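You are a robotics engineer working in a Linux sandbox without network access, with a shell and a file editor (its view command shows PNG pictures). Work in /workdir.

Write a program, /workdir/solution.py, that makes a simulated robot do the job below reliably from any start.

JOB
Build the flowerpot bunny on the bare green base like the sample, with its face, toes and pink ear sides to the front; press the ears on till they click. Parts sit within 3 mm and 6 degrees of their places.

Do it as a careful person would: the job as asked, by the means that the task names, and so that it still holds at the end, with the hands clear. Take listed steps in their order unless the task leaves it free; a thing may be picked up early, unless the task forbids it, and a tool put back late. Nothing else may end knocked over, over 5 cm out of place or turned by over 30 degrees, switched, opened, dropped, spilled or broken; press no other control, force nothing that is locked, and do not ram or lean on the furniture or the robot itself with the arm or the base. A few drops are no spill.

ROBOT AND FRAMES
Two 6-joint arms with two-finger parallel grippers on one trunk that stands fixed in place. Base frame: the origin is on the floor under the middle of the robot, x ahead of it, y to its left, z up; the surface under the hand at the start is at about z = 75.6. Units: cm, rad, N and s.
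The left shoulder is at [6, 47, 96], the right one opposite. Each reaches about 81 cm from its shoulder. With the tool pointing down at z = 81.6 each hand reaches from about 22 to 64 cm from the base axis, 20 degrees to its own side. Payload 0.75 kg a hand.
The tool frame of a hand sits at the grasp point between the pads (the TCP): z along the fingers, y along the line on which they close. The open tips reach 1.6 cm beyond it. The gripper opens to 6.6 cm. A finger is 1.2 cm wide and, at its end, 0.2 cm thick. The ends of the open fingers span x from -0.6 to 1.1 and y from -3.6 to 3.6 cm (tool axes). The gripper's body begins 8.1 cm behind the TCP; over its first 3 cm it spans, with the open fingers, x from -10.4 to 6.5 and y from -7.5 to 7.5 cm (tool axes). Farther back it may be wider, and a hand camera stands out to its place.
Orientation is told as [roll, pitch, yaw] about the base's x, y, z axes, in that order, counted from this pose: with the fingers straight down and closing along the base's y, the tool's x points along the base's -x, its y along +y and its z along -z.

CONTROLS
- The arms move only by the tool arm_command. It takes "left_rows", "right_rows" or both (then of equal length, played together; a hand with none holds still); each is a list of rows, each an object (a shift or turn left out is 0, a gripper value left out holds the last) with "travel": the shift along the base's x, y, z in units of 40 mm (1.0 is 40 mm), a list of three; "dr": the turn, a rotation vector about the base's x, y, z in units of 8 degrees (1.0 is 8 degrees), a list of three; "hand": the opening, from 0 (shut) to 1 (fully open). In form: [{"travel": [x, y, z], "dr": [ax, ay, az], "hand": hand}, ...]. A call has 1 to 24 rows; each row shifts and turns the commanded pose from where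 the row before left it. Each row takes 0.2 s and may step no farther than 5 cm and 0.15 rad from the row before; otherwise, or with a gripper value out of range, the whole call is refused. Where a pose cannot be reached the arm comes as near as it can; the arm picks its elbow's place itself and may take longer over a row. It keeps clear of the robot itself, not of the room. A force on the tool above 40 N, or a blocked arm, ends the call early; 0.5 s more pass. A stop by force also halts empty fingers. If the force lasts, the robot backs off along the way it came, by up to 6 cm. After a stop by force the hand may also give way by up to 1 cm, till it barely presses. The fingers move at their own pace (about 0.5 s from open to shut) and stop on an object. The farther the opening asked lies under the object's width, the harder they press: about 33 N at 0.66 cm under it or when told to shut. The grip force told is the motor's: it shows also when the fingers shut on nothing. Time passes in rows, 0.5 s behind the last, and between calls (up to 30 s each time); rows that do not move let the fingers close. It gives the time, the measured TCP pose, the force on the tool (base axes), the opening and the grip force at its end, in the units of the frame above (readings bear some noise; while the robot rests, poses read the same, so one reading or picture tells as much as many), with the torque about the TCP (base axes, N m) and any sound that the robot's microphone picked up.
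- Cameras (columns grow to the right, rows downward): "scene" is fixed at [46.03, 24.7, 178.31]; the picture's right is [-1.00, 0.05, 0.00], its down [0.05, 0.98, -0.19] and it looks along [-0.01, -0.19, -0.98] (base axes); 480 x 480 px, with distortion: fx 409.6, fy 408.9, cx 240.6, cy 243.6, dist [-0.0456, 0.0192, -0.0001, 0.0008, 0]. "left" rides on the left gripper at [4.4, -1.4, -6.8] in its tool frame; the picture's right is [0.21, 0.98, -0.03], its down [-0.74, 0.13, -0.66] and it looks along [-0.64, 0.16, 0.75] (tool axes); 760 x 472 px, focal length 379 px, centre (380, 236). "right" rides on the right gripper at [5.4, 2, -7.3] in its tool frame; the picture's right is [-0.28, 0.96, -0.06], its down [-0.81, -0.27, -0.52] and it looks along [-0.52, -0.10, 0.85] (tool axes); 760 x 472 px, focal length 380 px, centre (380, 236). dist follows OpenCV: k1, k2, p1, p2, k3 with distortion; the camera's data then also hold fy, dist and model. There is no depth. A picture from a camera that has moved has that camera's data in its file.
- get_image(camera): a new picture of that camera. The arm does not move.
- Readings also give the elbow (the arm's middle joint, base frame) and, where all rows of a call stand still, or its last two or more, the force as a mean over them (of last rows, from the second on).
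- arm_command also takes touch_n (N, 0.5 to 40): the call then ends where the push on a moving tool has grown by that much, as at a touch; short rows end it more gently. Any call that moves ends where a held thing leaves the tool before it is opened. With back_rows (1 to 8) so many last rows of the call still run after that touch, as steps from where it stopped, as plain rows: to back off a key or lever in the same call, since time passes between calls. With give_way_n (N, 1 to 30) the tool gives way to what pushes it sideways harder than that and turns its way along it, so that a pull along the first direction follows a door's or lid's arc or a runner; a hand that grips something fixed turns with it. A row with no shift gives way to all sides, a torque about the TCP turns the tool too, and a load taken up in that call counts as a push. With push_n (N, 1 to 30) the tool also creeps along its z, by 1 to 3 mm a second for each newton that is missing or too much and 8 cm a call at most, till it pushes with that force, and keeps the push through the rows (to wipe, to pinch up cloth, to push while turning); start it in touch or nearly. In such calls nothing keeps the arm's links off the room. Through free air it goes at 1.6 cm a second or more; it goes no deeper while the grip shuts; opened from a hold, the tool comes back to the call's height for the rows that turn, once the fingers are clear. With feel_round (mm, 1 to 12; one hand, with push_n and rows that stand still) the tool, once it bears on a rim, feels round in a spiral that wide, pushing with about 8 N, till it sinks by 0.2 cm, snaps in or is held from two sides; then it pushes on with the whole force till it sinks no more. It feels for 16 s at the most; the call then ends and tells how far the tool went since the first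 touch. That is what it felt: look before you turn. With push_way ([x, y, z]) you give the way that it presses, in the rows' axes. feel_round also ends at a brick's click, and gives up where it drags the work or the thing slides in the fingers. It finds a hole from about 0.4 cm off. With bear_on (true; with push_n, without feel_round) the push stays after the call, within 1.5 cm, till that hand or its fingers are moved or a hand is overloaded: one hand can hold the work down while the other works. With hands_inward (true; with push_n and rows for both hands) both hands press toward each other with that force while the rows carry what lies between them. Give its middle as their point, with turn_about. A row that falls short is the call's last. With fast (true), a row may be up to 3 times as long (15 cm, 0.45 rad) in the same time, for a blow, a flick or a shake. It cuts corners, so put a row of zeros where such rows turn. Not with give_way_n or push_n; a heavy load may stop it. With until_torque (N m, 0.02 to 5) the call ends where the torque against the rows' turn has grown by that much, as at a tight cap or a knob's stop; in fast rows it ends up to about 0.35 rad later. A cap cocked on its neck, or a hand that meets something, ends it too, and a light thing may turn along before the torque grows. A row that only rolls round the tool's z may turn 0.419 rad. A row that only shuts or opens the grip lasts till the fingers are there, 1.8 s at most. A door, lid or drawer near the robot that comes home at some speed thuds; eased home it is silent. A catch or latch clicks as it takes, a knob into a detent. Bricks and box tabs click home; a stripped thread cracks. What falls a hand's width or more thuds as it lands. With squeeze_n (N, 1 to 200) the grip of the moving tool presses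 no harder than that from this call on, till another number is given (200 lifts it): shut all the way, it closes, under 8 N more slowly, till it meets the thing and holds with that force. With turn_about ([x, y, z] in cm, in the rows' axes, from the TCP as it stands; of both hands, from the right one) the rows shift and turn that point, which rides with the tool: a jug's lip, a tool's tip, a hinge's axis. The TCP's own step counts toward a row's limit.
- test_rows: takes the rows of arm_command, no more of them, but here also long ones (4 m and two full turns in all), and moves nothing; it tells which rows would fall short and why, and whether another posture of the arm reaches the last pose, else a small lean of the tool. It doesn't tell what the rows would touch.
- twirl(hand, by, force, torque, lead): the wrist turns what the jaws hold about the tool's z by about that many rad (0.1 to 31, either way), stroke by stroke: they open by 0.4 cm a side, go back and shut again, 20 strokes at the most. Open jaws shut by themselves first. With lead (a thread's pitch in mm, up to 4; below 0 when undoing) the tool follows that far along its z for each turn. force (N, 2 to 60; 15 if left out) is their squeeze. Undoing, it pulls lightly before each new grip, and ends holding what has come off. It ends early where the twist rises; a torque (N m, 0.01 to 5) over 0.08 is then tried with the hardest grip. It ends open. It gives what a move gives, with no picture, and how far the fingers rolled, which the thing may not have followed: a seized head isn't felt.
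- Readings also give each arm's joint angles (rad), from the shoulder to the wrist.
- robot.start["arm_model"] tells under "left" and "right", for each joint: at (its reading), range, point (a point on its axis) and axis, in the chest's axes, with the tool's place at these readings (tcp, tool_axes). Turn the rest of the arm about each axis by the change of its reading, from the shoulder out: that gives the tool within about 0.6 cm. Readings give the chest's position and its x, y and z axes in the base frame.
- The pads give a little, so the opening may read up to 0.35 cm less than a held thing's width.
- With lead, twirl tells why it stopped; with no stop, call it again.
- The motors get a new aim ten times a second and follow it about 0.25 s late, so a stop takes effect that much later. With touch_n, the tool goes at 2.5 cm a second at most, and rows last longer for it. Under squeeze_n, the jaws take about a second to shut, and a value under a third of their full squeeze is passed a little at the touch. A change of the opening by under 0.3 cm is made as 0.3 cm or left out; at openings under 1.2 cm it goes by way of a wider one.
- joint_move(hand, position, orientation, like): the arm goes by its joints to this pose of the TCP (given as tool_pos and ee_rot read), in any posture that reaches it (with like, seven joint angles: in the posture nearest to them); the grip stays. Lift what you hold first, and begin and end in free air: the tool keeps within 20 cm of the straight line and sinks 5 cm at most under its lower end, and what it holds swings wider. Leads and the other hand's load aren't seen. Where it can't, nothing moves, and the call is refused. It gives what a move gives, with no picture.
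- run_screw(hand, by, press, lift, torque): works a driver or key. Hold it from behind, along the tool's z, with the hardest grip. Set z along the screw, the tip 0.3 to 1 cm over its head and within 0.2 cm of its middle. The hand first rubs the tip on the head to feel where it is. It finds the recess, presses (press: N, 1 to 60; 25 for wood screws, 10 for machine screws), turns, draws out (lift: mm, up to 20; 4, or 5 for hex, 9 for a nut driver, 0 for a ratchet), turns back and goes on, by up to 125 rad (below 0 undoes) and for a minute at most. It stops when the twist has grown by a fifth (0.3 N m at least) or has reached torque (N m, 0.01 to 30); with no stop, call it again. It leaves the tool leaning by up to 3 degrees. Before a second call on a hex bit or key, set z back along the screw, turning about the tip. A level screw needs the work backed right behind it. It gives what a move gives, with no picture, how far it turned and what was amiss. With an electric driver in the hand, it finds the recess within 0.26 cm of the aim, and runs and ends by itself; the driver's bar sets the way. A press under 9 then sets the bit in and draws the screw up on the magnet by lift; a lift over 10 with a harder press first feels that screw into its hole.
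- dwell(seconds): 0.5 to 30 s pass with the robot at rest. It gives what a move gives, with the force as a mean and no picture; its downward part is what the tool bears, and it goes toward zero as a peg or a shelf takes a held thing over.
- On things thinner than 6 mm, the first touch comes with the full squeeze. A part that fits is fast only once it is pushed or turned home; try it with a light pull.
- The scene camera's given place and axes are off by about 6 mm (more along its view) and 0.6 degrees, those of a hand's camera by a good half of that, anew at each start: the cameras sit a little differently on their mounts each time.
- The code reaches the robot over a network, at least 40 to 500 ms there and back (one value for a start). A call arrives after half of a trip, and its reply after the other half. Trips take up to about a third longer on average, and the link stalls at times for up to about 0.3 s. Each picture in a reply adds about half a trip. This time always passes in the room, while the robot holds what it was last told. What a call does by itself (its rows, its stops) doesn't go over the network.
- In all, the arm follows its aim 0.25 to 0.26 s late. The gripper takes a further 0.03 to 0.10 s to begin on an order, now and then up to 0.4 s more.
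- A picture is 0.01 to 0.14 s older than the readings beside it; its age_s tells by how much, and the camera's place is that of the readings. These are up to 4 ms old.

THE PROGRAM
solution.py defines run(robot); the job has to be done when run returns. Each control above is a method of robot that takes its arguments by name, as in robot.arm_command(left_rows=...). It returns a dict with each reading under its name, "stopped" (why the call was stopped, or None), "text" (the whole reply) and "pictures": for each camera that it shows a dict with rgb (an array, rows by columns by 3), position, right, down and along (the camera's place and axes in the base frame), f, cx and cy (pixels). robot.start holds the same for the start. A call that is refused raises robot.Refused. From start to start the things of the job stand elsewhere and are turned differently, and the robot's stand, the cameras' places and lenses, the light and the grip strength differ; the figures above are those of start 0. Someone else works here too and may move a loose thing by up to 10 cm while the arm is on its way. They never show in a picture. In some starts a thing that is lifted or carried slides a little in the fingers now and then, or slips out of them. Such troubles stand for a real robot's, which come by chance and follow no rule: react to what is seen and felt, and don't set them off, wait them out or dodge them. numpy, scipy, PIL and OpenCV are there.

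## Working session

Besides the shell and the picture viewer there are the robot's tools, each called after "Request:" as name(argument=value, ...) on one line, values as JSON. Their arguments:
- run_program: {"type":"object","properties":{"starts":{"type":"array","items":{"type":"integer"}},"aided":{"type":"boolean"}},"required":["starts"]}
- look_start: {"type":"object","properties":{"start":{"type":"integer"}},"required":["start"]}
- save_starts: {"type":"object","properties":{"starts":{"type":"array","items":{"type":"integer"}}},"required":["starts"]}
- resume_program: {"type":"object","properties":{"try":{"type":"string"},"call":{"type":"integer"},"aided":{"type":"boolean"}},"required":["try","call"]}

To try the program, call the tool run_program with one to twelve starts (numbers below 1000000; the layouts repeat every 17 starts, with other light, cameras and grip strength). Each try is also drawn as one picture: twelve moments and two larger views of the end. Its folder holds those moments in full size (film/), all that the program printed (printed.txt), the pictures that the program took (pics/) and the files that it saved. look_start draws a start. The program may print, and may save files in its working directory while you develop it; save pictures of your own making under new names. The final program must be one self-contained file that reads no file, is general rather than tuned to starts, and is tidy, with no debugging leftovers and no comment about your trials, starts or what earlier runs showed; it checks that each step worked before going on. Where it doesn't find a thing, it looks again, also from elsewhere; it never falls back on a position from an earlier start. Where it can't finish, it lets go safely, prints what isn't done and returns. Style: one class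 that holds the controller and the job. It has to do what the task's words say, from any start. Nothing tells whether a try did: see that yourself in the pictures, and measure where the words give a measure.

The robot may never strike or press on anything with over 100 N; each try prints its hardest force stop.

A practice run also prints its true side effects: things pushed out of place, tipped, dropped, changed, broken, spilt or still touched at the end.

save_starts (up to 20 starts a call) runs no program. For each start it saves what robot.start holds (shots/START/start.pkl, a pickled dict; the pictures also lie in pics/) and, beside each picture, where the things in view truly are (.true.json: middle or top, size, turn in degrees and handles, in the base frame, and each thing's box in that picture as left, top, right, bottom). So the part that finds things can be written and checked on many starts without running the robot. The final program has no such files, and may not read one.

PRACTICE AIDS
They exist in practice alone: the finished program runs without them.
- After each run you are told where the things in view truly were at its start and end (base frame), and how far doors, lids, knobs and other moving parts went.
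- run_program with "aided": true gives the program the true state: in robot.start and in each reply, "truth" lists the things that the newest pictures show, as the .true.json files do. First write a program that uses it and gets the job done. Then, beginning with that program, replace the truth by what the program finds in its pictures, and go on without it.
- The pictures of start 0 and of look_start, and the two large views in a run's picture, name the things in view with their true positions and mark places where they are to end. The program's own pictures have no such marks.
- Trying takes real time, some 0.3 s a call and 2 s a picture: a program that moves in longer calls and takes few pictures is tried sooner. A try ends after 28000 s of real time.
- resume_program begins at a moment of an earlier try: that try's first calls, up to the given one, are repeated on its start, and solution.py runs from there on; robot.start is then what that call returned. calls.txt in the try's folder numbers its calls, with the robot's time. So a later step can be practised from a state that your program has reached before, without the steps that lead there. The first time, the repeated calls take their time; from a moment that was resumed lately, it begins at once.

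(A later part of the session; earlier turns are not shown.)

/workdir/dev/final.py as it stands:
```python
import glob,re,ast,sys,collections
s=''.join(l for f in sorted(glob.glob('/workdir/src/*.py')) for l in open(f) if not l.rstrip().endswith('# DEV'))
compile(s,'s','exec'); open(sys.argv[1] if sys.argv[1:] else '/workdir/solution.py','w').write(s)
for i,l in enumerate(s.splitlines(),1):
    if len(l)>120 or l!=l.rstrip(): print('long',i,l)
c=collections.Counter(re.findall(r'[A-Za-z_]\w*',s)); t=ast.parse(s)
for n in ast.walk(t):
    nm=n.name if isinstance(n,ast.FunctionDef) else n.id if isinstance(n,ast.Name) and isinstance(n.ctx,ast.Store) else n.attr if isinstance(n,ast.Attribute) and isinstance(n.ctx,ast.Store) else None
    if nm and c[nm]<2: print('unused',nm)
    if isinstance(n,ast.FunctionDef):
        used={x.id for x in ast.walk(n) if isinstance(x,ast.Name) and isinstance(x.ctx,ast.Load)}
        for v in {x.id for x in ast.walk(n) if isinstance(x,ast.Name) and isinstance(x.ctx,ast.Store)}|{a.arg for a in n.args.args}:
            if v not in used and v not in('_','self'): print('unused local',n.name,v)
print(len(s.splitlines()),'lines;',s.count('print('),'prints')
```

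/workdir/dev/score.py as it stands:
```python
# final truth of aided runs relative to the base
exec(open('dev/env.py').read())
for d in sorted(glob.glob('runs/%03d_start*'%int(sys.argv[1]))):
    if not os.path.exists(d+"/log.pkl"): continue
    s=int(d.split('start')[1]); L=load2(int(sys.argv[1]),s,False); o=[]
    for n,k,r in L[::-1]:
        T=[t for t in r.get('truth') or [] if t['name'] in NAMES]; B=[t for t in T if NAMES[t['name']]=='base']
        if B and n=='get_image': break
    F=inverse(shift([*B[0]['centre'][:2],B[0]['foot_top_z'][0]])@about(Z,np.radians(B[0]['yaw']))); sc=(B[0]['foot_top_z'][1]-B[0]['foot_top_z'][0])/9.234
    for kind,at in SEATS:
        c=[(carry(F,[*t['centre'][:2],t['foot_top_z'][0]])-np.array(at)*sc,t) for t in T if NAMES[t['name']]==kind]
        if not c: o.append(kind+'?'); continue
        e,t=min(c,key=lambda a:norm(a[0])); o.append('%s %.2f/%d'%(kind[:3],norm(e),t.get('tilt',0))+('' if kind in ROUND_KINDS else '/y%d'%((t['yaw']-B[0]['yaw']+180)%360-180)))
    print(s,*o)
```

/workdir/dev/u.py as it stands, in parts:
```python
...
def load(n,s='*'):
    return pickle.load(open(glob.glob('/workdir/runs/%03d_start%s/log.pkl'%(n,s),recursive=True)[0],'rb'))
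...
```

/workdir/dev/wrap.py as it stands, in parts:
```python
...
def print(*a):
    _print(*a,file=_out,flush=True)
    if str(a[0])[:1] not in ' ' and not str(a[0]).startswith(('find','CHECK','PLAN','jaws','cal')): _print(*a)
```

```bash
cd /workdir && python3 dev/score.py 46; python3 - <<'EOF'
import pickle,json,glob,os,numpy as np
L=pickle.load(open('runs/046_start225/log.pkl','rb'))
for i,(n,k,r) in enumerate(L[60:90],61):
    if n=='arm_command':
        s='left' if 'left_rows' in k else 'right'
        print(i,r['time'],s,len(k[s+'_rows']),r[s+'_tool_pos'],r[s+'_ee_rot'],r[s+'_contact_force'])
    else: print(i,n,k)
for d in ('045','046'):
    for f in sorted(glob.glob(f'runs/{d}_start225/pics/*.json')):
        if 'true' not in f and 80<=int(os.path.basename(f)[:3])<=106: print(d,os.path.basename(f),{k:v for k,v in json.load(open(f)).items() if k in('position','along','right')})
EOF
```

```text
225 paw 0.18/0/y0 paw 0.14/0/y0 pot 0.13/0 ruf 0.14/0 hea 0.13/0/y2 ear 0.18/0/y1 ear 0.14/0/y2 car 0.05/0
230 paw 0.09/0/y0 paw 0.09/0/y0 pot 0.16/0 ruf 0.12/0 hea 0.03/0/y0 ear 0.09/0/y1 ear 0.05/0/y0 car 0.07/1
233 paw 0.11/0/y0 paw 0.04/0/y0 pot 0.06/0 ruf 0.07/0 hea 0.05/0/y0 ear 0.07/0/y2 ear 0.05/0/y-2 car 0.08/1
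61 140.8 left 6 [40.83, -14.6, 92.71] [-1.1, -0.392, -0.183] [0.0, -1.1, 2.7]
62 get_image {'camera': 'left'}
63 146.9 left 24 [42.71, -10.88, 88.16] [0.853, 0.675, -2.676] [4.7, -9.1, -4.4]
64 get_image {'camera': 'left'}
65 153.1 left 24 [52.66, 30.71, 105.19] [0.501, -0.248, -0.916] [6.2, -3.9, 1.3]
66 156.1 left 11 [43.97, 39.75, 109.66] [0.043, -0.299, -0.231] [5.7, -1.4, 3.5]
67 159.8 right 14 [51.5, -21.08, 90.13] [0.037, 0.178, -0.768] [-9.9, -5.0, -1.7]
68 get_image {'camera': 'right'}
69 166.0 right 24 [41.5, -27.39, 88.53] [-0.695, 0.241, 1.831] [4.7, 3.1, -2.9]
70 get_image {'camera': 'right'}
71 170.4 right 15 [56.63, -25.22, 90.95] [-0.032, -0.005, 2.565] [-12.3, -5.0, -0.9]
72 get_image {'camera': 'right'}
73 175.6 right 19 [44.19, -38.68, 109.79] [0.017, -0.33, 0.232] [6.2, 2.2, 3.4]
74 185.3 right 22 [44.61, -3.14, 82.49] [0.017, -0.345, 1.028] [-7.5, -6.8, 1.1]
75 get_image {'camera': 'right'}
76 187.3 right 2 [44.6, -2.99, 82.45] [0.021, -0.345, 1.032] [-7.3, -6.6, 1.5]
77 188.8 right 3 [45.06, -2.67, 79.89] [0.018, -0.363, 1.028] [0.0, 1.7, 2.5]
78 189.8 right 1 [44.96, -2.85, 79.55] [0.016, -0.351, 1.028] [-4.2, -4.2, 2.8]
79 get_image {'camera': 'right'}
80 191.6 right 1 [44.86, -2.93, 78.09] [0.019, -0.34, 1.025] [-5.9, -5.6, 2.0]
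81 192.6 right 1 [44.82, -2.95, 77.93] [0.021, -0.339, 1.026] [-6.4, -6.1, 3.1]
82 193.6 right 1 [45.03, -2.73, 78.37] [0.026, -0.344, 1.017] [-1.4, -1.5, -3.6]
83 194.6 right 1 [45.03, -2.75, 77.75] [0.024, -0.344, 1.019] [0.0, 0.4, 2.4]
84 196.8 right 2 [45.04, -2.86, 77.59] [0.026, -0.342, 1.019] [0.9, 1.6, 1.5]
85 198.6 right 5 [45.12, -2.94, 82.55] [0.024, -0.339, 1.019] [-0.9, -0.3, -3.8]
86 get_image {'camera': 'right'}
87 203.4 left 16 [45.73, 11.77, 87.55] [0.175, -0.314, -1.782] [-5.0, 3.8, 1.0]
88 get_image {'camera': 'left'}
89 207.8 right 14 [47.82, -8.8, 82.51] [-0.018, -0.327, -0.6] [-7.6, -9.2, 0.3]
90 get_image {'camera': 'right'}
045 080_left.json {'position': [41.14, -4.82, 93.78], 'right': [0.1334, -0.7094, 0.692], 'along': [0.0977, -0.6855, -0.7215]}
045 085_right.json {'position': [49.27, -17.97, 97.78], 'right': [0.856, 0.5115, -0.0759], 'along': [0.1622, -0.4049, -0.8998]}
045 088_right.json {'position': [37.65, -32.45, 94.32], 'right': [-0.7001, -0.0941, -0.7078], 'along': [0.5409, 0.5774, -0.6116]}
045 090_right.json {'position': [60.32, -28.97, 97.72], 'right': [-0.7511, -0.6532, -0.0952], 'along': [-0.3339, 0.5003, -0.7989]}
045 095_right.json {'position': [40.39, -8.71, 87.23], 'right': [-0.6893, 0.7231, 0.0454], 'along': [0.5693, 0.5793, -0.5834]}
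045 098_right.json {'position': [40.69, -8.48, 84.33], 'right': [-0.6862, 0.7255, 0.0532], 'along': [0.5734, 0.5846, -0.5741]}
045 105_right.json {'position': [40.78, -8.59, 87.21], 'right': [-0.6851, 0.7266, 0.0518], 'along': [0.5749, 0.583, -0.5741]}
046 080_left.json {'position': [41.1, -4.81, 93.82], 'right': [0.1292, -0.7135, 0.6887], 'along': [0.0941, -0.6826, -0.7248]}
046 085_right.json {'position': [49.25, -17.99, 97.8], 'right': [0.8546, 0.5135, -0.0777], 'along': [0.161, -0.4042, -0.9004]}
046 088_right.json {'position': [37.5, -32.33, 94.3], 'right': [-0.6984, -0.0836, -0.7108], 'along': [0.5472, 0.5777, -0.6056]}
046 090_right.json {'position': [60.31, -28.95, 97.76], 'right': [-0.7467, -0.6584, -0.0945], 'along': [-0.3373, 0.4972, -0.7994]}
046 095_right.json {'position': [40.26, -8.82, 87.24], 'right': [-0.686, 0.7263, 0.0437], 'along': [0.575, 0.578, -0.5791]}
046 099_right.json {'position': [40.56, -8.6, 84.12], 'right': [-0.6859, 0.7264, 0.0438], 'along': [0.5754, 0.5782, -0.5784]}
```

```bash
cd /workdir && python3 - <<'EOF'
exec(open('dev/env.py').read())
L=pickle.load(open('runs/046_start225/log.pkl','rb'))
r0=L[72][2]; n,k,r=L[73]
R0=Rotation.from_euler('xyz',r0['right_ee_rot']).as_matrix()@np.diag([-1,1,-1.])
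p=np.array(r0['right_tool_pos'])
a=np.radians(-125); dow=np.array([51.6-1.15*np.sin(a),-9.1+1.15*np.cos(a)]); top=80.3+4.7
print(dow,top)
pts=np.array([[0,3.6,1.6],[0,-3.6,1.6],[0,7.5,-8.1],[0,-7.5,-8.1],[-10.4,0,-9],[6.5,0,-8.1],[5.4,2,-7.3]])
for row in k['right_rows']:
    p=p+4*np.array(row['travel']); R0=Rotation.from_rotvec(np.radians(8*np.array(row['dr']))).as_matrix()@R0
    P=p+pts@R0.T
    d=np.sqrt(((P[:,:2]-dow)**2).sum(1)+np.maximum(P[:,2]-top,0)**2)
    print(p.round(1),d.round(1))
print(r['right_tool_pos'])
EOF
grep -n "travel right" runs/046_start225/*.txt | sed -n 14,24p; ls runs/046_start225 | grep -v ck_
```

```text
[52.542 -9.76 ] 85.0
[ 45.5 -36.7 108.8] [33.2 37.9 39.5 47.6 43.6 44.5 42.5]
[ 46.4 -35.1 108. ] [31.4 36.  37.9 45.7 41.9 42.7 40.8]
[ 47.2 -33.5 107. ] [29.5 34.  36.3 43.7 40.1 40.9 39. ]
[ 48.  -31.8 106.1] [27.5 31.9 34.6 41.7 38.3 39.1 37.2]
[ 48.6 -30.1 105. ] [25.6 29.8 32.9 39.7 36.5 37.2 35.3]
[ 49.2 -28.4 103.9] [23.6 27.7 31.3 37.6 34.6 35.3 33.4]
[ 49.7 -26.6 102.8] [21.6 25.5 29.6 35.4 32.8 33.3 31.5]
[ 50.  -24.8 101.6] [19.6 23.3 27.9 33.3 30.9 31.4 29.6]
[ 50.3 -23.  100.4] [17.6 21.  26.2 31.1 29.1 29.4 27.7]
[ 50.4 -21.1  99.1] [15.6 18.7 24.6 28.9 27.3 27.4 25.8]
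[ 50.5 -19.3  97.8] [13.6 16.4 23.1 26.6 25.5 25.4 23.9]
[ 50.5 -17.4  96.5] [11.8 14.1 21.6 24.3 23.8 23.4 22. ]
[ 50.3 -15.6  95.1] [10.1 11.7 20.2 22.  22.2 21.4 20.1]
[ 50.  -13.8  93.6] [ 8.7  9.4 19.1 19.7 20.7 19.5 18.4]
[ 49.7 -12.   92.2] [ 7.8  7.  18.1 17.4 19.4 17.7 16.7]
[ 49.2 -10.2  90.7] [ 7.5  4.7 17.3 15.1 18.3 16.  15.3]
[48.6 -8.5 89.1] [ 8.   2.7 16.9 12.9 17.4 14.5 14.1]
[47.9 -6.8 87.5] [ 9.2  2.2 16.7 10.7 16.8 13.3 13.2]
[47.2 -5.1 85.9] [10.8  3.8 17.   8.7 16.5 12.4 12.7]
[46.3 -3.5 84.3] [12.5  5.7 17.5  7.  16.6 11.9 12.7]
[45.3 -2.  82.6] [14.3  7.6 18.4  5.8 17.1 11.9 13.1]
[45.3 -2.  82.6] [14.3  7.6 18.4  5.8 17.1 11.9 13.1]
[44.61, -3.14, 82.49]
runs/046_start225/out.txt:165:  travel right cost 1.7 4 [ 0.2 -0.1  1.6  0.   1.3  0. ]
runs/046_start225/out.txt:175:  travel right cost 1.6 2 [ 1.    0.83  1.11 -0.33  1.03 -2.  ]
runs/046_start225/out.txt:184:  travel right cost 1.5 2 [ 0.2 -0.1  1.6  0.   1.3  0. ]
runs/046_start225/out.txt:187:  travel right cost 1.1 2 [0.59 0.72 1.07 0.24 1.07 2.43]
runs/046_start225/out.txt:225:  travel right cost 1.1 2 [ 0.2 -0.1  1.6  0.   1.3  0. ]
runs/046_start225/out.txt:236:  travel right cost 1.5 2 [ 0.97  0.75  1.18 -0.27  0.96  0.84]
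runs/046_start225/out.txt:247:  travel right cost 1.5 2 [ 0.2 -0.1  1.6  0.   1.3  0. ]
runs/046_start225/out.txt:250:  travel right cost 1.1 2 [ 0.66  0.68  1.09  0.01  1.02 -0.01]
runs/046_start225/out.txt:270:  travel right cost 0.9 4 [ 0.61  0.58  1.41 -0.32  1.33  2.13]
runs/046_start225/out.txt:283:  travel right cost 1.0 4 [ 0.62  0.63  1.03  0.12  1.16 -0.35]
runs/046_start225/out.txt:316:  travel right cost 20.3 2 [ 0.78  0.69  1.26 -0.45  1.47  2.18]
calls.txt
film
film.png
fits.pkl
log.pkl
out.txt
pics
printed.txt
solution.py
```

```bash
cd /workdir && python3 dev/final.py && cmp solution.py dev/solution_045.py && echo identical && grep -n "truth\|open(\|pickle\|DEV\|print(" solution.py; grep -n "clicked" solution.py
```

```text
unused __init__
1889 lines; 3 prints
identical
1866:                print(f"Setback: {setback}")
1869:        print("Not done: " + "; ".join(undone) if undone else "The bunny is built.")
1881:                print(f"Setback: {setback}")
760:                arm.load.clicked |= any(sound in str(reply.get("heard")) for sound in ("click", "snap"))
1063:                           hand=None, seat=None, goal=None, clicked=False, failures=0)
1461:        return not part.clicked and (part.kind in ("paw", "carrot", "ear") or part is self.group(self.things[0])[-1])
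1670:            if force > 4 or arm.load.clicked:
1682:            if aside is not None and not arm.load.clicked and self.offset(arm)[2] > -0.45:
1733:        ear.clicked = ear.clicked or self.is_fast(arm)
1735:        if not ear.clicked:
1771:            if arm.load and arm.load.clicked:
1837:        return [t for t in self.things if t.kind == "ear" and t.seat is not None and not t.clicked]
1868:        undone += ["an ear has not clicked"] * len(self.loose_ears()) + ["the head is askew"] * bool(self.head_askew())
```

Request:
run_program(starts=[238,239,240,241,242,5003,5004,5005,5006,5007,5008,5009])

```text
start 238: the program ran to its end; ended at 688 s after 437 calls; force stops 0; side effects: none; picture: runs/047_start238/film.png
truly, at the start (base frame, cm): green plaster base middle [48.6, 1.1, 80.1], turned -101.0 degrees; wooden bunny paw middle [42.0, 29.0, 76.3], turned 95.0 degrees; wooden bunny paw middle [31.8, -24.7, 76.3], turned -180.0 degrees; flowered clay pot middle [36.8, -0.1, 78.0], turned -89.0 degrees; blue pleated ruff middle [54.7, 17.4, 76.0], turned 77.0 degrees; wooden bunny head middle [43.1, 19.7, 77.8], turned -172.0 degrees; wooden carrot ornament middle [47.2, -11.0, 76.2], turned 110.0 degrees; wooden bunny ear middle [39.2, -6.8, 79.8], turned -100.0 degrees; wooden bunny ear middle [37.0, -10.1, 79.8], turned 121.0 degrees; drying peg holder middle [38.1, -10.7, 76.6], turned -92.0 degrees; sample flowerpot bunny middle [44.6, -31.5, 84.9], turned -89.0 degrees; rubber stamp middle [54.5, -27.9, 76.9], turned -90.0 degrees; ink pad middle [61.9, -17.4, 76.4], turned -120.0 degrees; wooden gift tag middle [60.6, -7.3, 75.7], turned -2.0 degrees
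truly, at the end (base frame, cm): green plaster base middle [49.4, 1.1, 80.1], turned -106.0 degrees; wooden bunny paw middle [45.7, 0.5, 77.8], turned -106.0 degrees; wooden bunny paw middle [46.6, 3.4, 77.8], turned -106.0 degrees; flowered clay pot middle [50.4, 0.7, 79.5], turned -29.0 degrees; blue pleated ruff middle [50.5, 0.7, 82.4], turned -11.0 degrees; wooden bunny head middle [50.5, 0.8, 85.1], turned -106.0 degrees; wooden carrot ornament middle [47.6, -2.7, 79.1], turned 106.0 degrees; wooden bunny ear middle [50.8, 1.7, 89.4], turned -105.0 degrees; wooden bunny ear middle [50.2, -0.2, 89.4], turned -105.0 degrees; sample flowerpot bunny middle [44.6, -31.5, 84.9], turned -89.0 degrees; rubber stamp middle [54.5, -27.9, 76.9], turned -90.0 degrees; soap pump plunger middle [78.7, -32.5, 93.6], slid to -0.0 (shut 0.0, open 1.2); wooden plaque middle [65.8, -34.6, 75.9], turned -79.0 degrees; soap pump middle [79.6, -32.8, 84.5], turned -112.0 degrees; ink pad middle [61.9, -17.4, 76.4], turned -120.0 degrees; measuring cup middle [73.0, -30.1, 77.8], turned -97.0 degrees
truly, parts that move: soap pump plunger slides from 0 (shut) to 12 (open) mm: -0 at the start, -0 to -0 on the way, -0 at the end; ink pad lid turns from 0 (shut) to 180 (open) degrees: 180 at the start, 180 to 180 on the way, 180 at the end
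The bunny is built.

start 239: the program ran to its end; ended at 888 s after 517 calls; force stops 0; side effects: none; picture: runs/047_start239/film.png
truly, at the start (base frame, cm): green plaster base middle [54.4, 1.7, 79.9], turned -99.0 degrees; wooden bunny paw middle [45.8, 11.7, 75.9], turned -82.0 degrees; wooden bunny paw middle [50.7, 20.5, 75.9], turned 127.0 degrees; flowered clay pot middle [63.2, 12.1, 77.7], turned -63.0 degrees; blue pleated ruff middle [59.2, 27.8, 75.6], turned -30.0 degrees; wooden bunny head middle [40.8, -1.6, 77.5], turned -141.0 degrees; wooden carrot ornament middle [58.9, -11.7, 75.8], turned 86.0 degrees; wooden bunny ear middle [50.0, -9.1, 79.6], turned 29.0 degrees; wooden bunny ear middle [48.7, -13.7, 79.6], turned -169.0 degrees; drying peg holder middle [49.6, -14.2, 76.3], turned -105.0 degrees; sample flowerpot bunny middle [52.7, -32.1, 84.8], turned -91.0 degrees
truly, at the end (base frame, cm): green plaster base middle [54.9, 1.6, 79.9], turned -103.0 degrees; wooden bunny paw middle [51.2, 0.8, 77.4], turned -103.0 degrees; wooden bunny paw middle [51.9, 3.9, 77.4], turned -103.0 degrees; flowered clay pot middle [56.1, 1.3, 79.2], turned -94.0 degrees; blue pleated ruff middle [56.1, 1.3, 82.2], turned -142.0 degrees; wooden bunny head middle [56.1, 1.3, 85.0], turned -101.0 degrees; wooden carrot ornament middle [53.2, -2.4, 78.7], turned -178.0 degrees; wooden bunny ear middle [56.3, 2.3, 89.4], turned -101.0 degrees; wooden bunny ear middle [55.9, 0.3, 89.4], turned -102.0 degrees; sample flowerpot bunny middle [52.7, -32.1, 84.8], turned -91.0 degrees; rubber stamp middle [63.9, -29.0, 77.5], turned -89.0 degrees; drying peg holder middle [49.6, -14.2, 76.3], turned -105.0 degrees
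truly, parts that move: soap pump plunger slides from 0 (shut) to 12 (open) mm: -0 at the start, -0 to -0 on the way, -0 at the end; ink pad lid turns from 0 (shut) to 180 (open) degrees: 180 at the start, 180 to 180 on the way, 180 at the end; top drawer unit drawer slides from 0 (shut) to 455 (open) mm: 0 at the start, 0 to 0 on the way, 0 at the end
Setback: the paw is not where it was
The bunny is built.

start 240: the program ran to its end; ended at 783 s after 459 calls; force stops 0; side effects: none; picture: runs/047_start240/film.png
truly, at the start (base frame, cm): green plaster base middle [47.4, 1.7, 81.1], turned -108.0 degrees; wooden bunny paw middle [45.3, 14.2, 77.2], turned -131.0 degrees; wooden bunny paw middle [33.2, -6.7, 77.2], turned 171.0 degrees; flowered clay pot middle [44.9, 22.4, 79.0], turned 62.0 degrees; blue pleated ruff middle [37.8, 10.3, 76.9], turned -15.0 degrees; wooden bunny head middle [54.9, 17.2, 78.8], turned 139.0 degrees; wooden carrot ornament middle [47.4, -9.8, 77.1], turned 172.0 degrees; wooden bunny ear middle [41.9, -8.7, 80.8], turned -3.0 degrees; wooden bunny ear middle [38.8, -14.4, 80.8], turned 91.0 degrees; drying peg holder middle [39.4, -13.1, 77.6], turned -113.0 degrees; sample flowerpot bunny middle [42.4, -28.6, 86.0], turned -103.0 degrees; ink pad middle [54.1, -13.1, 77.3], turned -103.0 degrees; rubber stamp middle [53.2, -27.5, 77.8], turned -92.0 degrees; ink pad lid middle [61.3, -14.7, 76.7], turned to 180.0 degrees (shut 0.0, open 180.0); wooden gift tag middle [61.2, -1.3, 76.6], turned -45.0 degrees; wooden plaque middle [63.4, -31.5, 76.8], turned -140.0 degrees
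truly, at the end (base frame, cm): green plaster base middle [48.1, 1.7, 81.1], turned -113.0 degrees; wooden bunny paw middle [45.5, 4.5, 78.7], turned -113.0 degrees; wooden bunny paw middle [44.3, 1.6, 78.7], turned -113.0 degrees; flowered clay pot middle [49.2, 1.2, 80.5], turned 144.0 degrees; blue pleated ruff middle [49.2, 1.2, 83.5], turned 71.0 degrees; wooden bunny head middle [49.2, 1.2, 86.2], turned -114.0 degrees; wooden carrot ornament middle [45.8, -1.9, 80.0], turned 68.0 degrees; wooden bunny ear middle [49.6, 2.2, 90.6], turned -113.0 degrees; wooden bunny ear middle [48.8, 0.3, 90.6], turned -113.0 degrees; sample flowerpot bunny middle [42.4, -28.6, 86.0], turned -103.0 degrees; rubber stamp middle [53.2, -27.5, 77.8], turned -92.0 degrees; wooden plaque middle [63.4, -31.5, 76.8], turned -140.0 degrees; soap pump plunger middle [79.6, -30.6, 94.5], slid to -0.0 (shut 0.0, open 1.2); soap pump middle [80.4, -30.9, 85.3], turned -113.0 degrees; drying peg holder middle [39.3, -13.1, 77.6], turned -112.0 degrees; ink pad middle [54.1, -13.1, 77.3], turned -103.0 degrees
truly, parts that move: ink pad lid turns from 0 (shut) to 180 (open) degrees: 180 at the start, 180 to 180 on the way, 180 at the end; soap pump plunger slides from 0 (shut) to 12 (open) mm: -0 at the start, -0 to -0 on the way, -0 at the end
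The bunny is built.

start 241: the program ran to its end; ended at 657 s after 402 calls; force stops 0; side effects: none; picture: runs/047_start241/film.png
truly, at the start (base frame, cm): green plaster base middle [46.1, -5.3, 81.4], turned -79.0 degrees; wooden bunny paw middle [41.8, -16.6, 77.3], turned 36.0 degrees; wooden bunny paw middle [58.1, 21.1, 77.3], turned -42.0 degrees; flowered clay pot middle [42.7, 13.3, 79.2], turned -62.0 degrees; blue pleated ruff middle [45.9, 23.8, 77.1], turned -148.0 degrees; wooden bunny head middle [52.7, 4.6, 79.0], turned -47.0 degrees; wooden carrot ornament middle [49.8, -17.0, 77.3], turned -88.0 degrees; wooden bunny ear middle [35.0, -8.6, 81.1], turned 45.0 degrees; wooden bunny ear middle [35.0, -16.9, 81.1], turned -64.0 degrees; drying peg holder middle [35.1, -14.3, 77.8], turned -97.0 degrees; sample flowerpot bunny middle [45.8, -36.5, 86.4], turned -94.0 degrees; ink pad middle [60.4, -21.9, 77.4], turned -85.0 degrees; rubber stamp middle [56.3, -33.3, 77.8], turned -93.0 degrees; wooden gift tag middle [60.8, -11.8, 76.8], turned -2.0 degrees
truly, at the end (base frame, cm): green plaster base middle [46.4, -5.2, 81.4], turned -83.0 degrees; wooden bunny paw middle [43.1, -7.2, 78.9], turned -83.0 degrees; wooden bunny paw middle [42.7, -4.1, 78.9], turned -83.0 degrees; flowered clay pot middle [47.6, -5.1, 80.8], turned -132.0 degrees; blue pleated ruff middle [47.6, -5.0, 83.8], turned -40.0 degrees; wooden bunny head middle [47.6, -5.0, 86.6], turned -83.0 degrees; wooden carrot ornament middle [46.1, -9.6, 80.3], turned 83.0 degrees; wooden bunny ear middle [47.4, -4.0, 91.1], turned -83.0 degrees; wooden bunny ear middle [47.7, -6.0, 91.1], turned -82.0 degrees; sample flowerpot bunny middle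 [45.8, -36.5, 86.4], turned -94.0 degrees; rubber stamp middle [56.3, -33.3, 77.8], turned -93.0 degrees; soap pump plunger middle [79.1, -37.0, 94.7], slid to -0.0 (shut 0.0, open 1.2); wooden plaque middle [65.0, -40.0, 77.0], turned -94.0 degrees; ink pad middle [60.4, -21.9, 77.4], turned -85.0 degrees; soap pump middle [79.9, -37.3, 85.5], turned -112.0 degrees; measuring cup middle [73.3, -34.6, 78.8], turned -97.0 degrees
truly, parts that move: ink pad lid turns from 0 (shut) to 180 (open) degrees: 180 at the start, 180 to 180 on the way, 180 at the end; soap pump plunger slides from 0 (shut) to 12 (open) mm: -0 at the start, -0 to -0 on the way, -0 at the end
The bunny is built.

start 242: the program ran to its end; ended at 879 s after 488 calls; force stops 0; side effects: none; picture: runs/047_start242/film.png
truly, at the start (base frame, cm): green plaster base middle [51.6, -9.1, 80.3], turned -125.0 degrees; wooden bunny paw middle [44.9, -2.5, 76.4], turned -32.0 degrees; wooden bunny paw middle [42.6, -11.3, 76.4], turned -180.0 degrees; flowered clay pot middle [58.0, -1.2, 78.1], turned -100.0 degrees; blue pleated ruff middle [63.4, 12.4, 76.1], turned -166.0 degrees; wooden bunny head middle [46.8, 15.6, 77.9], turned 129.0 degrees; wooden carrot ornament middle [49.3, -32.2, 76.3], turned 123.0 degrees; wooden bunny ear middle [45.1, -20.3, 80.0], turned 106.0 degrees; wooden bunny ear middle [46.5, -25.5, 80.0], turned 99.0 degrees; drying peg holder middle [47.6, -24.9, 76.7], turned -75.0 degrees; sample flowerpot bunny middle [48.5, -41.2, 85.1], turned -103.0 degrees
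truly, at the end (base frame, cm): green plaster base middle [51.8, -9.3, 80.3], turned -124.0 degrees; wooden bunny paw middle [48.1, -8.6, 77.9], turned -124.0 degrees; wooden bunny paw middle [49.8, -6.0, 77.9], turned -125.0 degrees; flowered clay pot middle [52.8, -9.9, 79.7], turned -163.0 degrees; blue pleated ruff middle [52.8, -9.9, 82.6], turned 119.0 degrees; wooden bunny head middle [52.8, -9.9, 85.3], turned -121.0 degrees; wooden carrot ornament middle [48.8, -12.4, 79.2], turned 72.0 degrees; wooden bunny ear middle [52.3, -10.8, 89.7], turned -122.0 degrees; wooden bunny ear middle [53.3, -9.0, 89.7], turned -124.0 degrees; sample flowerpot bunny middle [48.5, -41.2, 85.1], turned -103.0 degrees; drying peg holder middle [47.6, -24.9, 76.7], turned -75.0 degrees; rubber stamp middle [60.3, -41.8, 77.0], turned -109.0 degrees; ink pad middle [63.9, -27.4, 76.5], turned -99.0 degrees; soap pump plunger middle [83.2, -42.9, 93.7], slid to -0.0 (shut 0.0, open 1.2); wooden plaque middle [69.1, -45.4, 76.0], turned -96.0 degrees; ink pad lid middle [71.7, -28.7, 76.0], turned to 180.0 degrees (shut 0.0, open 180.0)
truly, parts that move: soap pump plunger slides from 0 (shut) to 12 (open) mm: -0 at the start, -0 to -0 on the way, -0 at the end; ink pad lid turns from 0 (shut) to 180 (open) degrees: 180 at the start, 180 to 180 on the way, 180 at the end
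The bunny is built.

start 5003: the program ran to its end; ended at 776 s after 472 calls; force stops 0; side effects: none; picture: runs/047_start5003/film.png
truly, at the start (base frame, cm): green plaster base middle [54.1, -4.7, 79.8], turned -100.0 degrees; wooden bunny paw middle [37.8, -22.0, 75.9], turned -48.0 degrees; wooden bunny paw middle [57.4, -20.6, 75.9], turned -113.0 degrees; flowered clay pot middle [62.8, 9.1, 77.7], turned -5.0 degrees; blue pleated ruff middle [49.1, 7.3, 75.7], turned 52.0 degrees; wooden bunny head middle [60.8, 15.8, 77.5], turned -66.0 degrees; wooden carrot ornament middle [39.4, -7.4, 75.9], turned -103.0 degrees; wooden bunny ear middle [42.6, -14.6, 79.5], turned -30.0 degrees; wooden bunny ear middle [43.8, -21.6, 79.5], turned 52.0 degrees; drying peg holder middle [43.8, -19.9, 76.3], turned -87.0 degrees; sample flowerpot bunny middle [53.0, -37.0, 84.5], turned -110.0 degrees; wooden gift tag middle [67.7, -13.0, 75.4], turned -4.0 degrees
truly, at the end (base frame, cm): green plaster base middle [54.5, -4.7, 79.8], turned -102.0 degrees; wooden bunny paw middle [51.5, -2.6, 77.4], turned -102.0 degrees; wooden bunny paw middle [50.9, -5.5, 77.4], turned -102.0 degrees; flowered clay pot middle [55.6, -4.9, 79.2], turned 29.0 degrees; blue pleated ruff middle [55.6, -5.0, 82.0], turned 22.0 degrees; wooden bunny head middle [55.6, -5.0, 84.7], turned -102.0 degrees; wooden carrot ornament middle [53.0, -8.7, 78.7], turned 79.0 degrees; wooden bunny ear middle [55.4, -6.0, 89.0], turned -101.0 degrees; wooden bunny ear middle [55.8, -4.0, 89.0], turned -101.0 degrees; sample flowerpot bunny middle [53.0, -37.0, 84.5], turned -110.0 degrees; rubber stamp middle [63.3, -33.5, 76.6], turned -95.0 degrees; drying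 peg holder middle [43.8, -19.9, 76.3], turned -87.0 degrees; wooden plaque middle [70.6, -41.3, 75.6], turned -96.0 degrees; ink pad middle [65.7, -23.3, 76.1], turned -99.0 degrees; soap pump plunger middle [84.9, -38.9, 93.3], slid to -0.0 (shut 0.0, open 1.2)
truly, parts that move: soap pump plunger slides from 0 (shut) to 12 (open) mm: -0 at the start, -0 to -0 on the way, -0 at the end; ink pad lid turns from 0 (shut) to 180 (open) degrees: 180 at the start, 180 to 180 on the way, 180 at the end; top drawer unit drawer slides from 0 (shut) to 455 (open) mm: 0 at the start, 0 to 0 on the way, 0 at the end
The bunny is built.

start 5004: the program ran to its end; ended at 799 s after 483 calls; force stops 0; side effects: none; picture: runs/047_start5004/film.png
truly, at the start (base frame, cm): green plaster base middle [44.7, -12.1, 79.9], turned 11.0 degrees; wooden bunny paw middle [40.0, -23.9, 75.8], turned -103.0 degrees; wooden bunny paw middle [54.9, 9.6, 75.8], turned 155.0 degrees; flowered clay pot middle [39.2, 5.7, 77.7], turned 62.0 degrees; blue pleated ruff middle [47.8, 10.9, 75.5], turned 179.0 degrees; wooden bunny head middle [47.3, 3.5, 77.5], turned -126.0 degrees; wooden carrot ornament middle [47.5, -25.4, 75.8], turned 11.0 degrees; wooden bunny ear middle [33.2, -20.1, 79.6], turned -17.0 degrees; wooden bunny ear middle [34.2, -25.3, 79.6], turned -101.0 degrees; drying peg holder middle [34.4, -24.2, 76.2], turned -92.0 degrees; sample flowerpot bunny middle [41.3, -44.2, 85.0], turned -97.0 degrees; ink pad middle [55.9, -31.6, 75.9], turned -102.0 degrees; rubber stamp middle [52.2, -42.6, 76.4], turned -108.0 degrees; wooden gift tag middle [56.6, -16.4, 75.2], turned 18.0 degrees
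truly, at the end (base frame, cm): green plaster base middle [44.8, -11.8, 79.9], turned 13.0 degrees; wooden bunny paw middle [47.1, -15.0, 77.4], turned 13.0 degrees; wooden bunny paw middle [44.0, -15.7, 77.4], turned 13.0 degrees; flowered clay pot middle [44.5, -10.6, 79.3], turned 11.0 degrees; blue pleated ruff middle [44.5, -10.7, 82.4], turned -137.0 degrees; wooden bunny head middle [44.5, -10.7, 85.2], turned 13.0 degrees; wooden carrot ornament middle [49.3, -11.6, 78.8], turned -151.0 degrees; wooden bunny ear middle [45.5, -10.4, 89.8], turned 11.0 degrees; wooden bunny ear middle [43.4, -10.9, 89.8], turned 13.0 degrees; sample flowerpot bunny middle [41.3, -44.2, 85.0], turned -97.0 degrees; rubber stamp middle [52.2, -42.6, 76.4], turned -108.0 degrees; soap pump plunger middle [74.3, -48.0, 93.1], slid to -0.0 (shut 0.0, open 1.2); ink pad middle [55.9, -31.6, 75.9], turned -102.0 degrees; soap pump middle [75.2, -48.4, 84.0], turned -117.0 degrees; drying peg holder middle [34.4, -24.2, 76.2], turned -92.0 degrees; wooden plaque middle [60.0, -49.8, 75.5], turned -99.0 degrees
truly, parts that move: soap pump plunger slides from 0 (shut) to 12 (open) mm: -0 at the start, -0 to -0 on the way, -0 at the end; ink pad lid turns from 0 (shut) to 180 (open) degrees: 180 at the start, 180 to 180 on the way, 180 at the end
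The bunny is built.

start 5005: the program ran to its end; ended at 781 s after 503 calls; force stops 0; side effects: none; picture: runs/047_start5005/film.png
truly, at the start (base frame, cm): green plaster base middle [53.9, -12.9, 79.9], turned -103.0 degrees; wooden bunny paw middle [40.4, -25.0, 75.9], turned -171.0 degrees; wooden bunny paw middle [43.3, 8.9, 75.9], turned 149.0 degrees; flowered clay pot middle [44.6, -0.1, 77.7], turned -125.0 degrees; blue pleated ruff middle [49.6, 11.3, 75.6], turned 96.0 degrees; wooden bunny head middle [60.7, -4.9, 77.6], turned -70.0 degrees; wooden carrot ornament middle [43.4, -17.9, 75.9], turned 166.0 degrees; wooden bunny ear middle [45.8, -27.7, 79.6], turned -177.0 degrees; wooden bunny ear middle [47.1, -31.0, 79.6], turned -45.0 degrees; drying peg holder middle [45.9, -30.5, 76.3], turned -92.0 degrees; sample flowerpot bunny middle [48.2, -47.6, 84.9], turned -99.0 degrees; ink pad middle [60.2, -32.9, 76.1], turned -120.0 degrees; rubber stamp middle [59.5, -47.2, 76.6], turned -63.0 degrees; ink pad lid middle [66.9, -36.8, 75.5], turned to 180.0 degrees (shut 0.0, open 180.0); wooden gift tag middle [67.1, -23.9, 75.4], turned -2.0 degrees
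truly, at the end (base frame, cm): green plaster base middle [54.1, -13.0, 79.9], turned -103.0 degrees; wooden bunny paw middle [50.4, -13.7, 77.5], turned -103.0 degrees; wooden bunny paw middle [51.1, -10.7, 77.5], turned -105.0 degrees; flowered clay pot middle [55.3, -13.2, 79.3], turned -140.0 degrees; blue pleated ruff middle [55.3, -13.2, 82.3], turned 0.0 degrees; wooden bunny head middle [55.2, -13.3, 85.1], turned -103.0 degrees; wooden carrot ornament middle [52.4, -17.0, 78.8], turned 169.0 degrees; wooden bunny ear middle [55.5, -12.3, 89.5], turned -104.0 degrees; wooden bunny ear middle [55.0, -14.2, 89.5], turned -103.0 degrees; sample flowerpot bunny middle [48.2, -47.6, 84.9], turned -99.0 degrees; drying peg holder middle [45.9, -30.5, 76.3], turned -92.0 degrees; rubber stamp middle [59.5, -47.2, 76.6], turned -63.0 degrees; ink pad middle [60.2, -32.9, 76.1], turned -120.0 degrees; ink pad lid middle [66.9, -36.8, 75.5], turned to 180.0 degrees (shut 0.0, open 180.0); wooden gift tag middle [67.1, -23.9, 75.4], turned -2.0 degrees; wooden plaque middle [69.3, -51.1, 75.6], turned -97.0 degrees
truly, parts that move: ink pad lid turns from 0 (shut) to 180 (open) degrees: 180 at the start, 180 to 180 on the way, 180 at the end; soap pump plunger slides from 0 (shut) to 12 (open) mm: -0 at the start, -0 to -0 on the way, -0 at the end; top drawer unit drawer slides from 0 (shut) to 455 (open) mm: 0 at the start, 0 to 0 on the way, 0 at the end
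The bunny is built.

start 5006: the program ran to its end; ended at 750 s after 464 calls; force stops 0; side effects: none; picture: runs/047_start5006/film.png
truly, at the start (base frame, cm): green plaster base middle [46.2, 5.0, 80.9], turned -87.0 degrees; wooden bunny paw middle [32.0, 30.6, 76.9], turned -70.0 degrees; wooden bunny paw middle [44.4, -8.0, 76.9], turned -129.0 degrees; flowered clay pot middle [42.4, 15.0, 78.7], turned -13.0 degrees; blue pleated ruff middle [35.0, 2.0, 76.7], turned -52.0 degrees; wooden bunny head middle [35.0, 10.3, 78.5], turned 127.0 degrees; wooden carrot ornament middle [33.1, -8.8, 76.9], turned 13.0 degrees; wooden bunny ear middle [38.3, -9.5, 80.6], turned -16.0 degrees; wooden bunny ear middle [39.0, -13.9, 80.6], turned -123.0 degrees; drying peg holder middle [39.9, -13.2, 77.3], turned -82.0 degrees; sample flowerpot bunny middle [49.4, -28.3, 85.7], turned -85.0 degrees; rubber stamp middle [59.8, -23.4, 77.6], turned -120.0 degrees; wooden gift tag middle [57.8, 0.9, 76.4], turned -24.0 degrees; ink pad middle [66.6, -11.2, 77.0], turned -103.0 degrees; wooden plaque middle [71.2, -28.2, 76.6], turned 98.0 degrees; soap pump middle [64.7, 13.4, 77.7], turned 97.0 degrees
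truly, at the end (base frame, cm): green plaster base middle [46.5, 5.0, 80.9], turned -89.0 degrees; wooden bunny paw middle [43.1, 3.4, 78.5], turned -89.0 degrees; wooden bunny paw middle [43.0, 6.4, 78.5], turned -89.0 degrees; flowered clay pot middle [47.6, 5.0, 80.2], turned 153.0 degrees; blue pleated ruff middle [47.7, 5.0, 83.2], turned 36.0 degrees; wooden bunny head middle [47.7, 5.0, 85.9], turned -90.0 degrees; wooden carrot ornament middle [45.8, 0.8, 79.8], turned 106.0 degrees; wooden bunny ear middle [47.7, 4.0, 90.3], turned -88.0 degrees; wooden bunny ear middle [47.7, 6.0, 90.3], turned -88.0 degrees; sample flowerpot bunny middle [49.4, -28.3, 85.7], turned -85.0 degrees; rubber stamp middle [59.8, -23.4, 77.6], turned -120.0 degrees; drying peg holder middle [39.9, -13.2, 77.3], turned -82.0 degrees; wooden plaque middle [71.2, -28.2, 76.6], turned 98.0 degrees
truly, parts that move: ink pad lid turns from 0 (shut) to 180 (open) degrees: 180 at the start, 180 to 180 on the way, 180 at the end; soap pump plunger slides from 0 (shut) to 12 (open) mm: -0 at the start, -0 to -0 on the way, -0 at the end; top drawer unit drawer slides from 0 (shut) to 455 (open) mm: 0 at the start, 0 to 0 on the way, 0 at the end
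The bunny is built.

start 5007: the program ran to its end; ended at 900 s after 453 calls; force stops 0; side effects: none; picture: runs/047_start5007/film.png
truly, at the start (base frame, cm): green plaster base middle [48.0, -4.0, 80.6], turned -89.0 degrees; wooden bunny paw middle [42.1, 21.5, 76.8], turned 105.0 degrees; wooden bunny paw middle [35.6, 14.0, 76.8], turned 114.0 degrees; flowered clay pot middle [55.9, 13.6, 78.5], turned 95.0 degrees; blue pleated ruff middle [48.8, 5.9, 76.5], turned 179.0 degrees; wooden bunny head middle [36.2, 5.1, 78.3], turned 71.0 degrees; wooden carrot ornament middle [36.4, -12.7, 76.7], turned 122.0 degrees; wooden bunny ear middle [47.2, -15.5, 80.3], turned -71.0 degrees; wooden bunny ear middle [46.4, -19.8, 80.3], turned -36.0 degrees; drying peg holder middle [45.7, -20.1, 77.2], turned -95.0 degrees; sample flowerpot bunny middle [53.7, -36.0, 85.3], turned -90.0 degrees
truly, at the end (base frame, cm): green plaster base middle [48.4, -4.0, 80.6], turned -91.0 degrees; wooden bunny paw middle [45.1, -5.4, 78.3], turned -91.0 degrees; wooden bunny paw middle [45.1, -2.5, 78.3], turned -91.0 degrees; flowered clay pot middle [49.6, -4.1, 80.0], turned -176.0 degrees; blue pleated ruff middle [49.6, -4.0, 82.8], turned -119.0 degrees; wooden bunny head middle [49.6, -4.0, 85.4], turned -92.0 degrees; wooden carrot ornament middle [47.6, -8.1, 79.5], turned 75.0 degrees; wooden bunny ear middle [49.6, -3.0, 89.7], turned -92.0 degrees; wooden bunny ear middle [49.5, -5.0, 89.7], turned -92.0 degrees; sample flowerpot bunny middle [53.7, -36.0, 85.3], turned -90.0 degrees; drying peg holder middle [45.7, -20.2, 77.2], turned -95.0 degrees; rubber stamp middle [63.1, -31.3, 77.3], turned -89.0 degrees; wooden plaque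 middle [72.7, -35.7, 76.5], turned -82.0 degrees; ink pad middle [64.9, -17.9, 76.9], turned -82.0 degrees
truly, parts that move: soap pump plunger slides from 0 (shut) to 12 (open) mm: -0 at the start, -0 to -0 on the way, -0 at the end; ink pad lid turns from 0 (shut) to 180 (open) degrees: 180 at the start, 180 to 180 on the way, 180 at the end; top drawer unit drawer slides from 0 (shut) to 455 (open) mm: 0 at the start, 0 to 0 on the way, 0 at the end
The bunny is built.

start 5008: the program ran to its end; ended at 855 s after 491 calls; force stops 1, the hardest at 40 N; side effects: none; picture: runs/047_start5008/film.png
truly, at the start (base frame, cm): green plaster base middle [44.1, -14.0, 81.0], turned -174.0 degrees; wooden bunny paw middle [28.8, 9.5, 76.9], turned -143.0 degrees; wooden bunny paw middle [42.2, 22.5, 76.9], turned 39.0 degrees; flowered clay pot middle [43.9, 13.2, 78.8], turned 16.0 degrees; blue pleated ruff middle [33.9, 11.9, 76.7], turned 27.0 degrees; wooden bunny head middle [40.0, 0.1, 78.6], turned -129.0 degrees; wooden carrot ornament middle [33.4, -0.5, 76.9], turned -29.0 degrees; wooden bunny ear middle [33.1, -9.7, 80.7], turned -175.0 degrees; wooden bunny ear middle [35.2, -16.1, 80.7], turned -114.0 degrees; drying peg holder middle [34.2, -15.3, 77.3], turned -86.0 degrees; sample flowerpot bunny middle [43.4, -38.3, 86.0], turned -91.0 degrees; ink pad middle [54.8, -23.8, 77.0], turned -93.0 degrees; wooden gift tag middle [55.4, -13.3, 76.4], turned 2.0 degrees; rubber stamp middle [53.3, -34.2, 77.6], turned -89.0 degrees; ink pad lid middle [61.9, -24.2, 76.5], turned to 180.0 degrees (shut 0.0, open 180.0)
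truly, at the end (base frame, cm): green plaster base middle [44.4, -14.0, 81.0], turned -172.0 degrees; wooden bunny paw middle [42.3, -10.7, 78.5], turned -172.0 degrees; wooden bunny paw middle [45.5, -10.2, 78.5], turned -172.0 degrees; flowered clay pot middle [44.6, -15.1, 80.4], turned -80.0 degrees; blue pleated ruff middle [44.6, -15.2, 83.4], turned 66.0 degrees; wooden bunny head middle [44.5, -15.2, 86.2], turned -171.0 degrees; wooden carrot ornament middle [40.0, -13.8, 79.9], turned 100.0 degrees; wooden bunny ear middle [43.5, -15.3, 90.7], turned -171.0 degrees; wooden bunny ear middle [45.6, -15.0, 90.7], turned -170.0 degrees; sample flowerpot bunny middle [43.4, -38.3, 86.0], turned -91.0 degrees; rubber stamp middle [53.3, -34.2, 77.6], turned -89.0 degrees; soap pump plunger middle [75.3, -37.2, 94.3], slid to -0.0 (shut 0.0, open 1.2); wooden plaque middle [61.4, -41.2, 76.6], turned -90.0 degrees; soap pump middle [76.1, -37.4, 85.1], turned -108.0 degrees; ink pad middle [54.8, -23.8, 77.0], turned -93.0 degrees; measuring cup middle [69.3, -35.2, 78.4], turned -93.0 degrees
truly, parts that move: ink pad lid turns from 0 (shut) to 180 (open) degrees: 180 at the start, 180 to 180 on the way, 180 at the end; soap pump plunger slides from 0 (shut) to 12 (open) mm: -0 at the start, -0 to -0 on the way, -0 at the end
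The bunny is built.

start 5009: the program ran to its end; ended at 713 s after 392 calls; force stops 0; side effects: none; picture: runs/047_start5009/film.png
truly, at the start (base frame, cm): green plaster base middle [50.4, 2.0, 79.9], turned -87.0 degrees; wooden bunny paw middle [38.3, 3.4, 75.8], turned -25.0 degrees; wooden bunny paw middle [55.8, 19.7, 75.8], turned -173.0 degrees; flowered clay pot middle [56.3, 13.3, 77.6], turned -63.0 degrees; blue pleated ruff middle [45.8, 36.5, 75.5], turned 178.0 degrees; wooden bunny head middle [41.9, 20.5, 77.4], turned 87.0 degrees; wooden carrot ornament middle [57.3, -16.7, 75.8], turned -13.0 degrees; wooden bunny ear middle [46.2, -11.5, 79.6], turned -64.0 degrees; wooden bunny ear middle [45.3, -14.6, 79.6], turned -157.0 degrees; drying peg holder middle [44.5, -15.8, 76.2], turned -96.0 degrees; sample flowerpot bunny middle [53.8, -29.4, 84.9], turned -82.0 degrees; rubber stamp middle [63.7, -24.2, 76.4], turned -67.0 degrees
truly, at the end (base frame, cm): green plaster base middle [50.6, 2.1, 79.9], turned -87.0 degrees; wooden bunny paw middle [47.0, 3.5, 77.4], turned -87.0 degrees; wooden bunny paw middle [47.2, 0.3, 77.4], turned -88.0 degrees; flowered clay pot middle [51.9, 2.1, 79.2], turned -75.0 degrees; blue pleated ruff middle [51.9, 2.1, 82.3], turned -103.0 degrees; wooden bunny head middle [51.9, 2.1, 85.1], turned -87.0 degrees; wooden carrot ornament middle [50.1, -2.3, 78.7], turned 108.0 degrees; wooden bunny ear middle [51.8, 3.2, 89.6], turned -86.0 degrees; wooden bunny ear middle [51.9, 1.1, 89.6], turned -88.0 degrees; sample flowerpot bunny middle [53.8, -29.4, 84.9], turned -82.0 degrees; rubber stamp middle [63.7, -24.2, 76.4], turned -67.0 degrees; drying peg holder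 middle [44.5, -15.8, 76.2], turned -96.0 degrees
truly, parts that move: soap pump plunger slides from 0 (shut) to 12 (open) mm: -0 at the start, -0 to -0 on the way, -0 at the end; ink pad lid turns from 0 (shut) to 180 (open) degrees: 180 at the start, 180 to 180 on the way, 180 at the end
The bunny is built.
```

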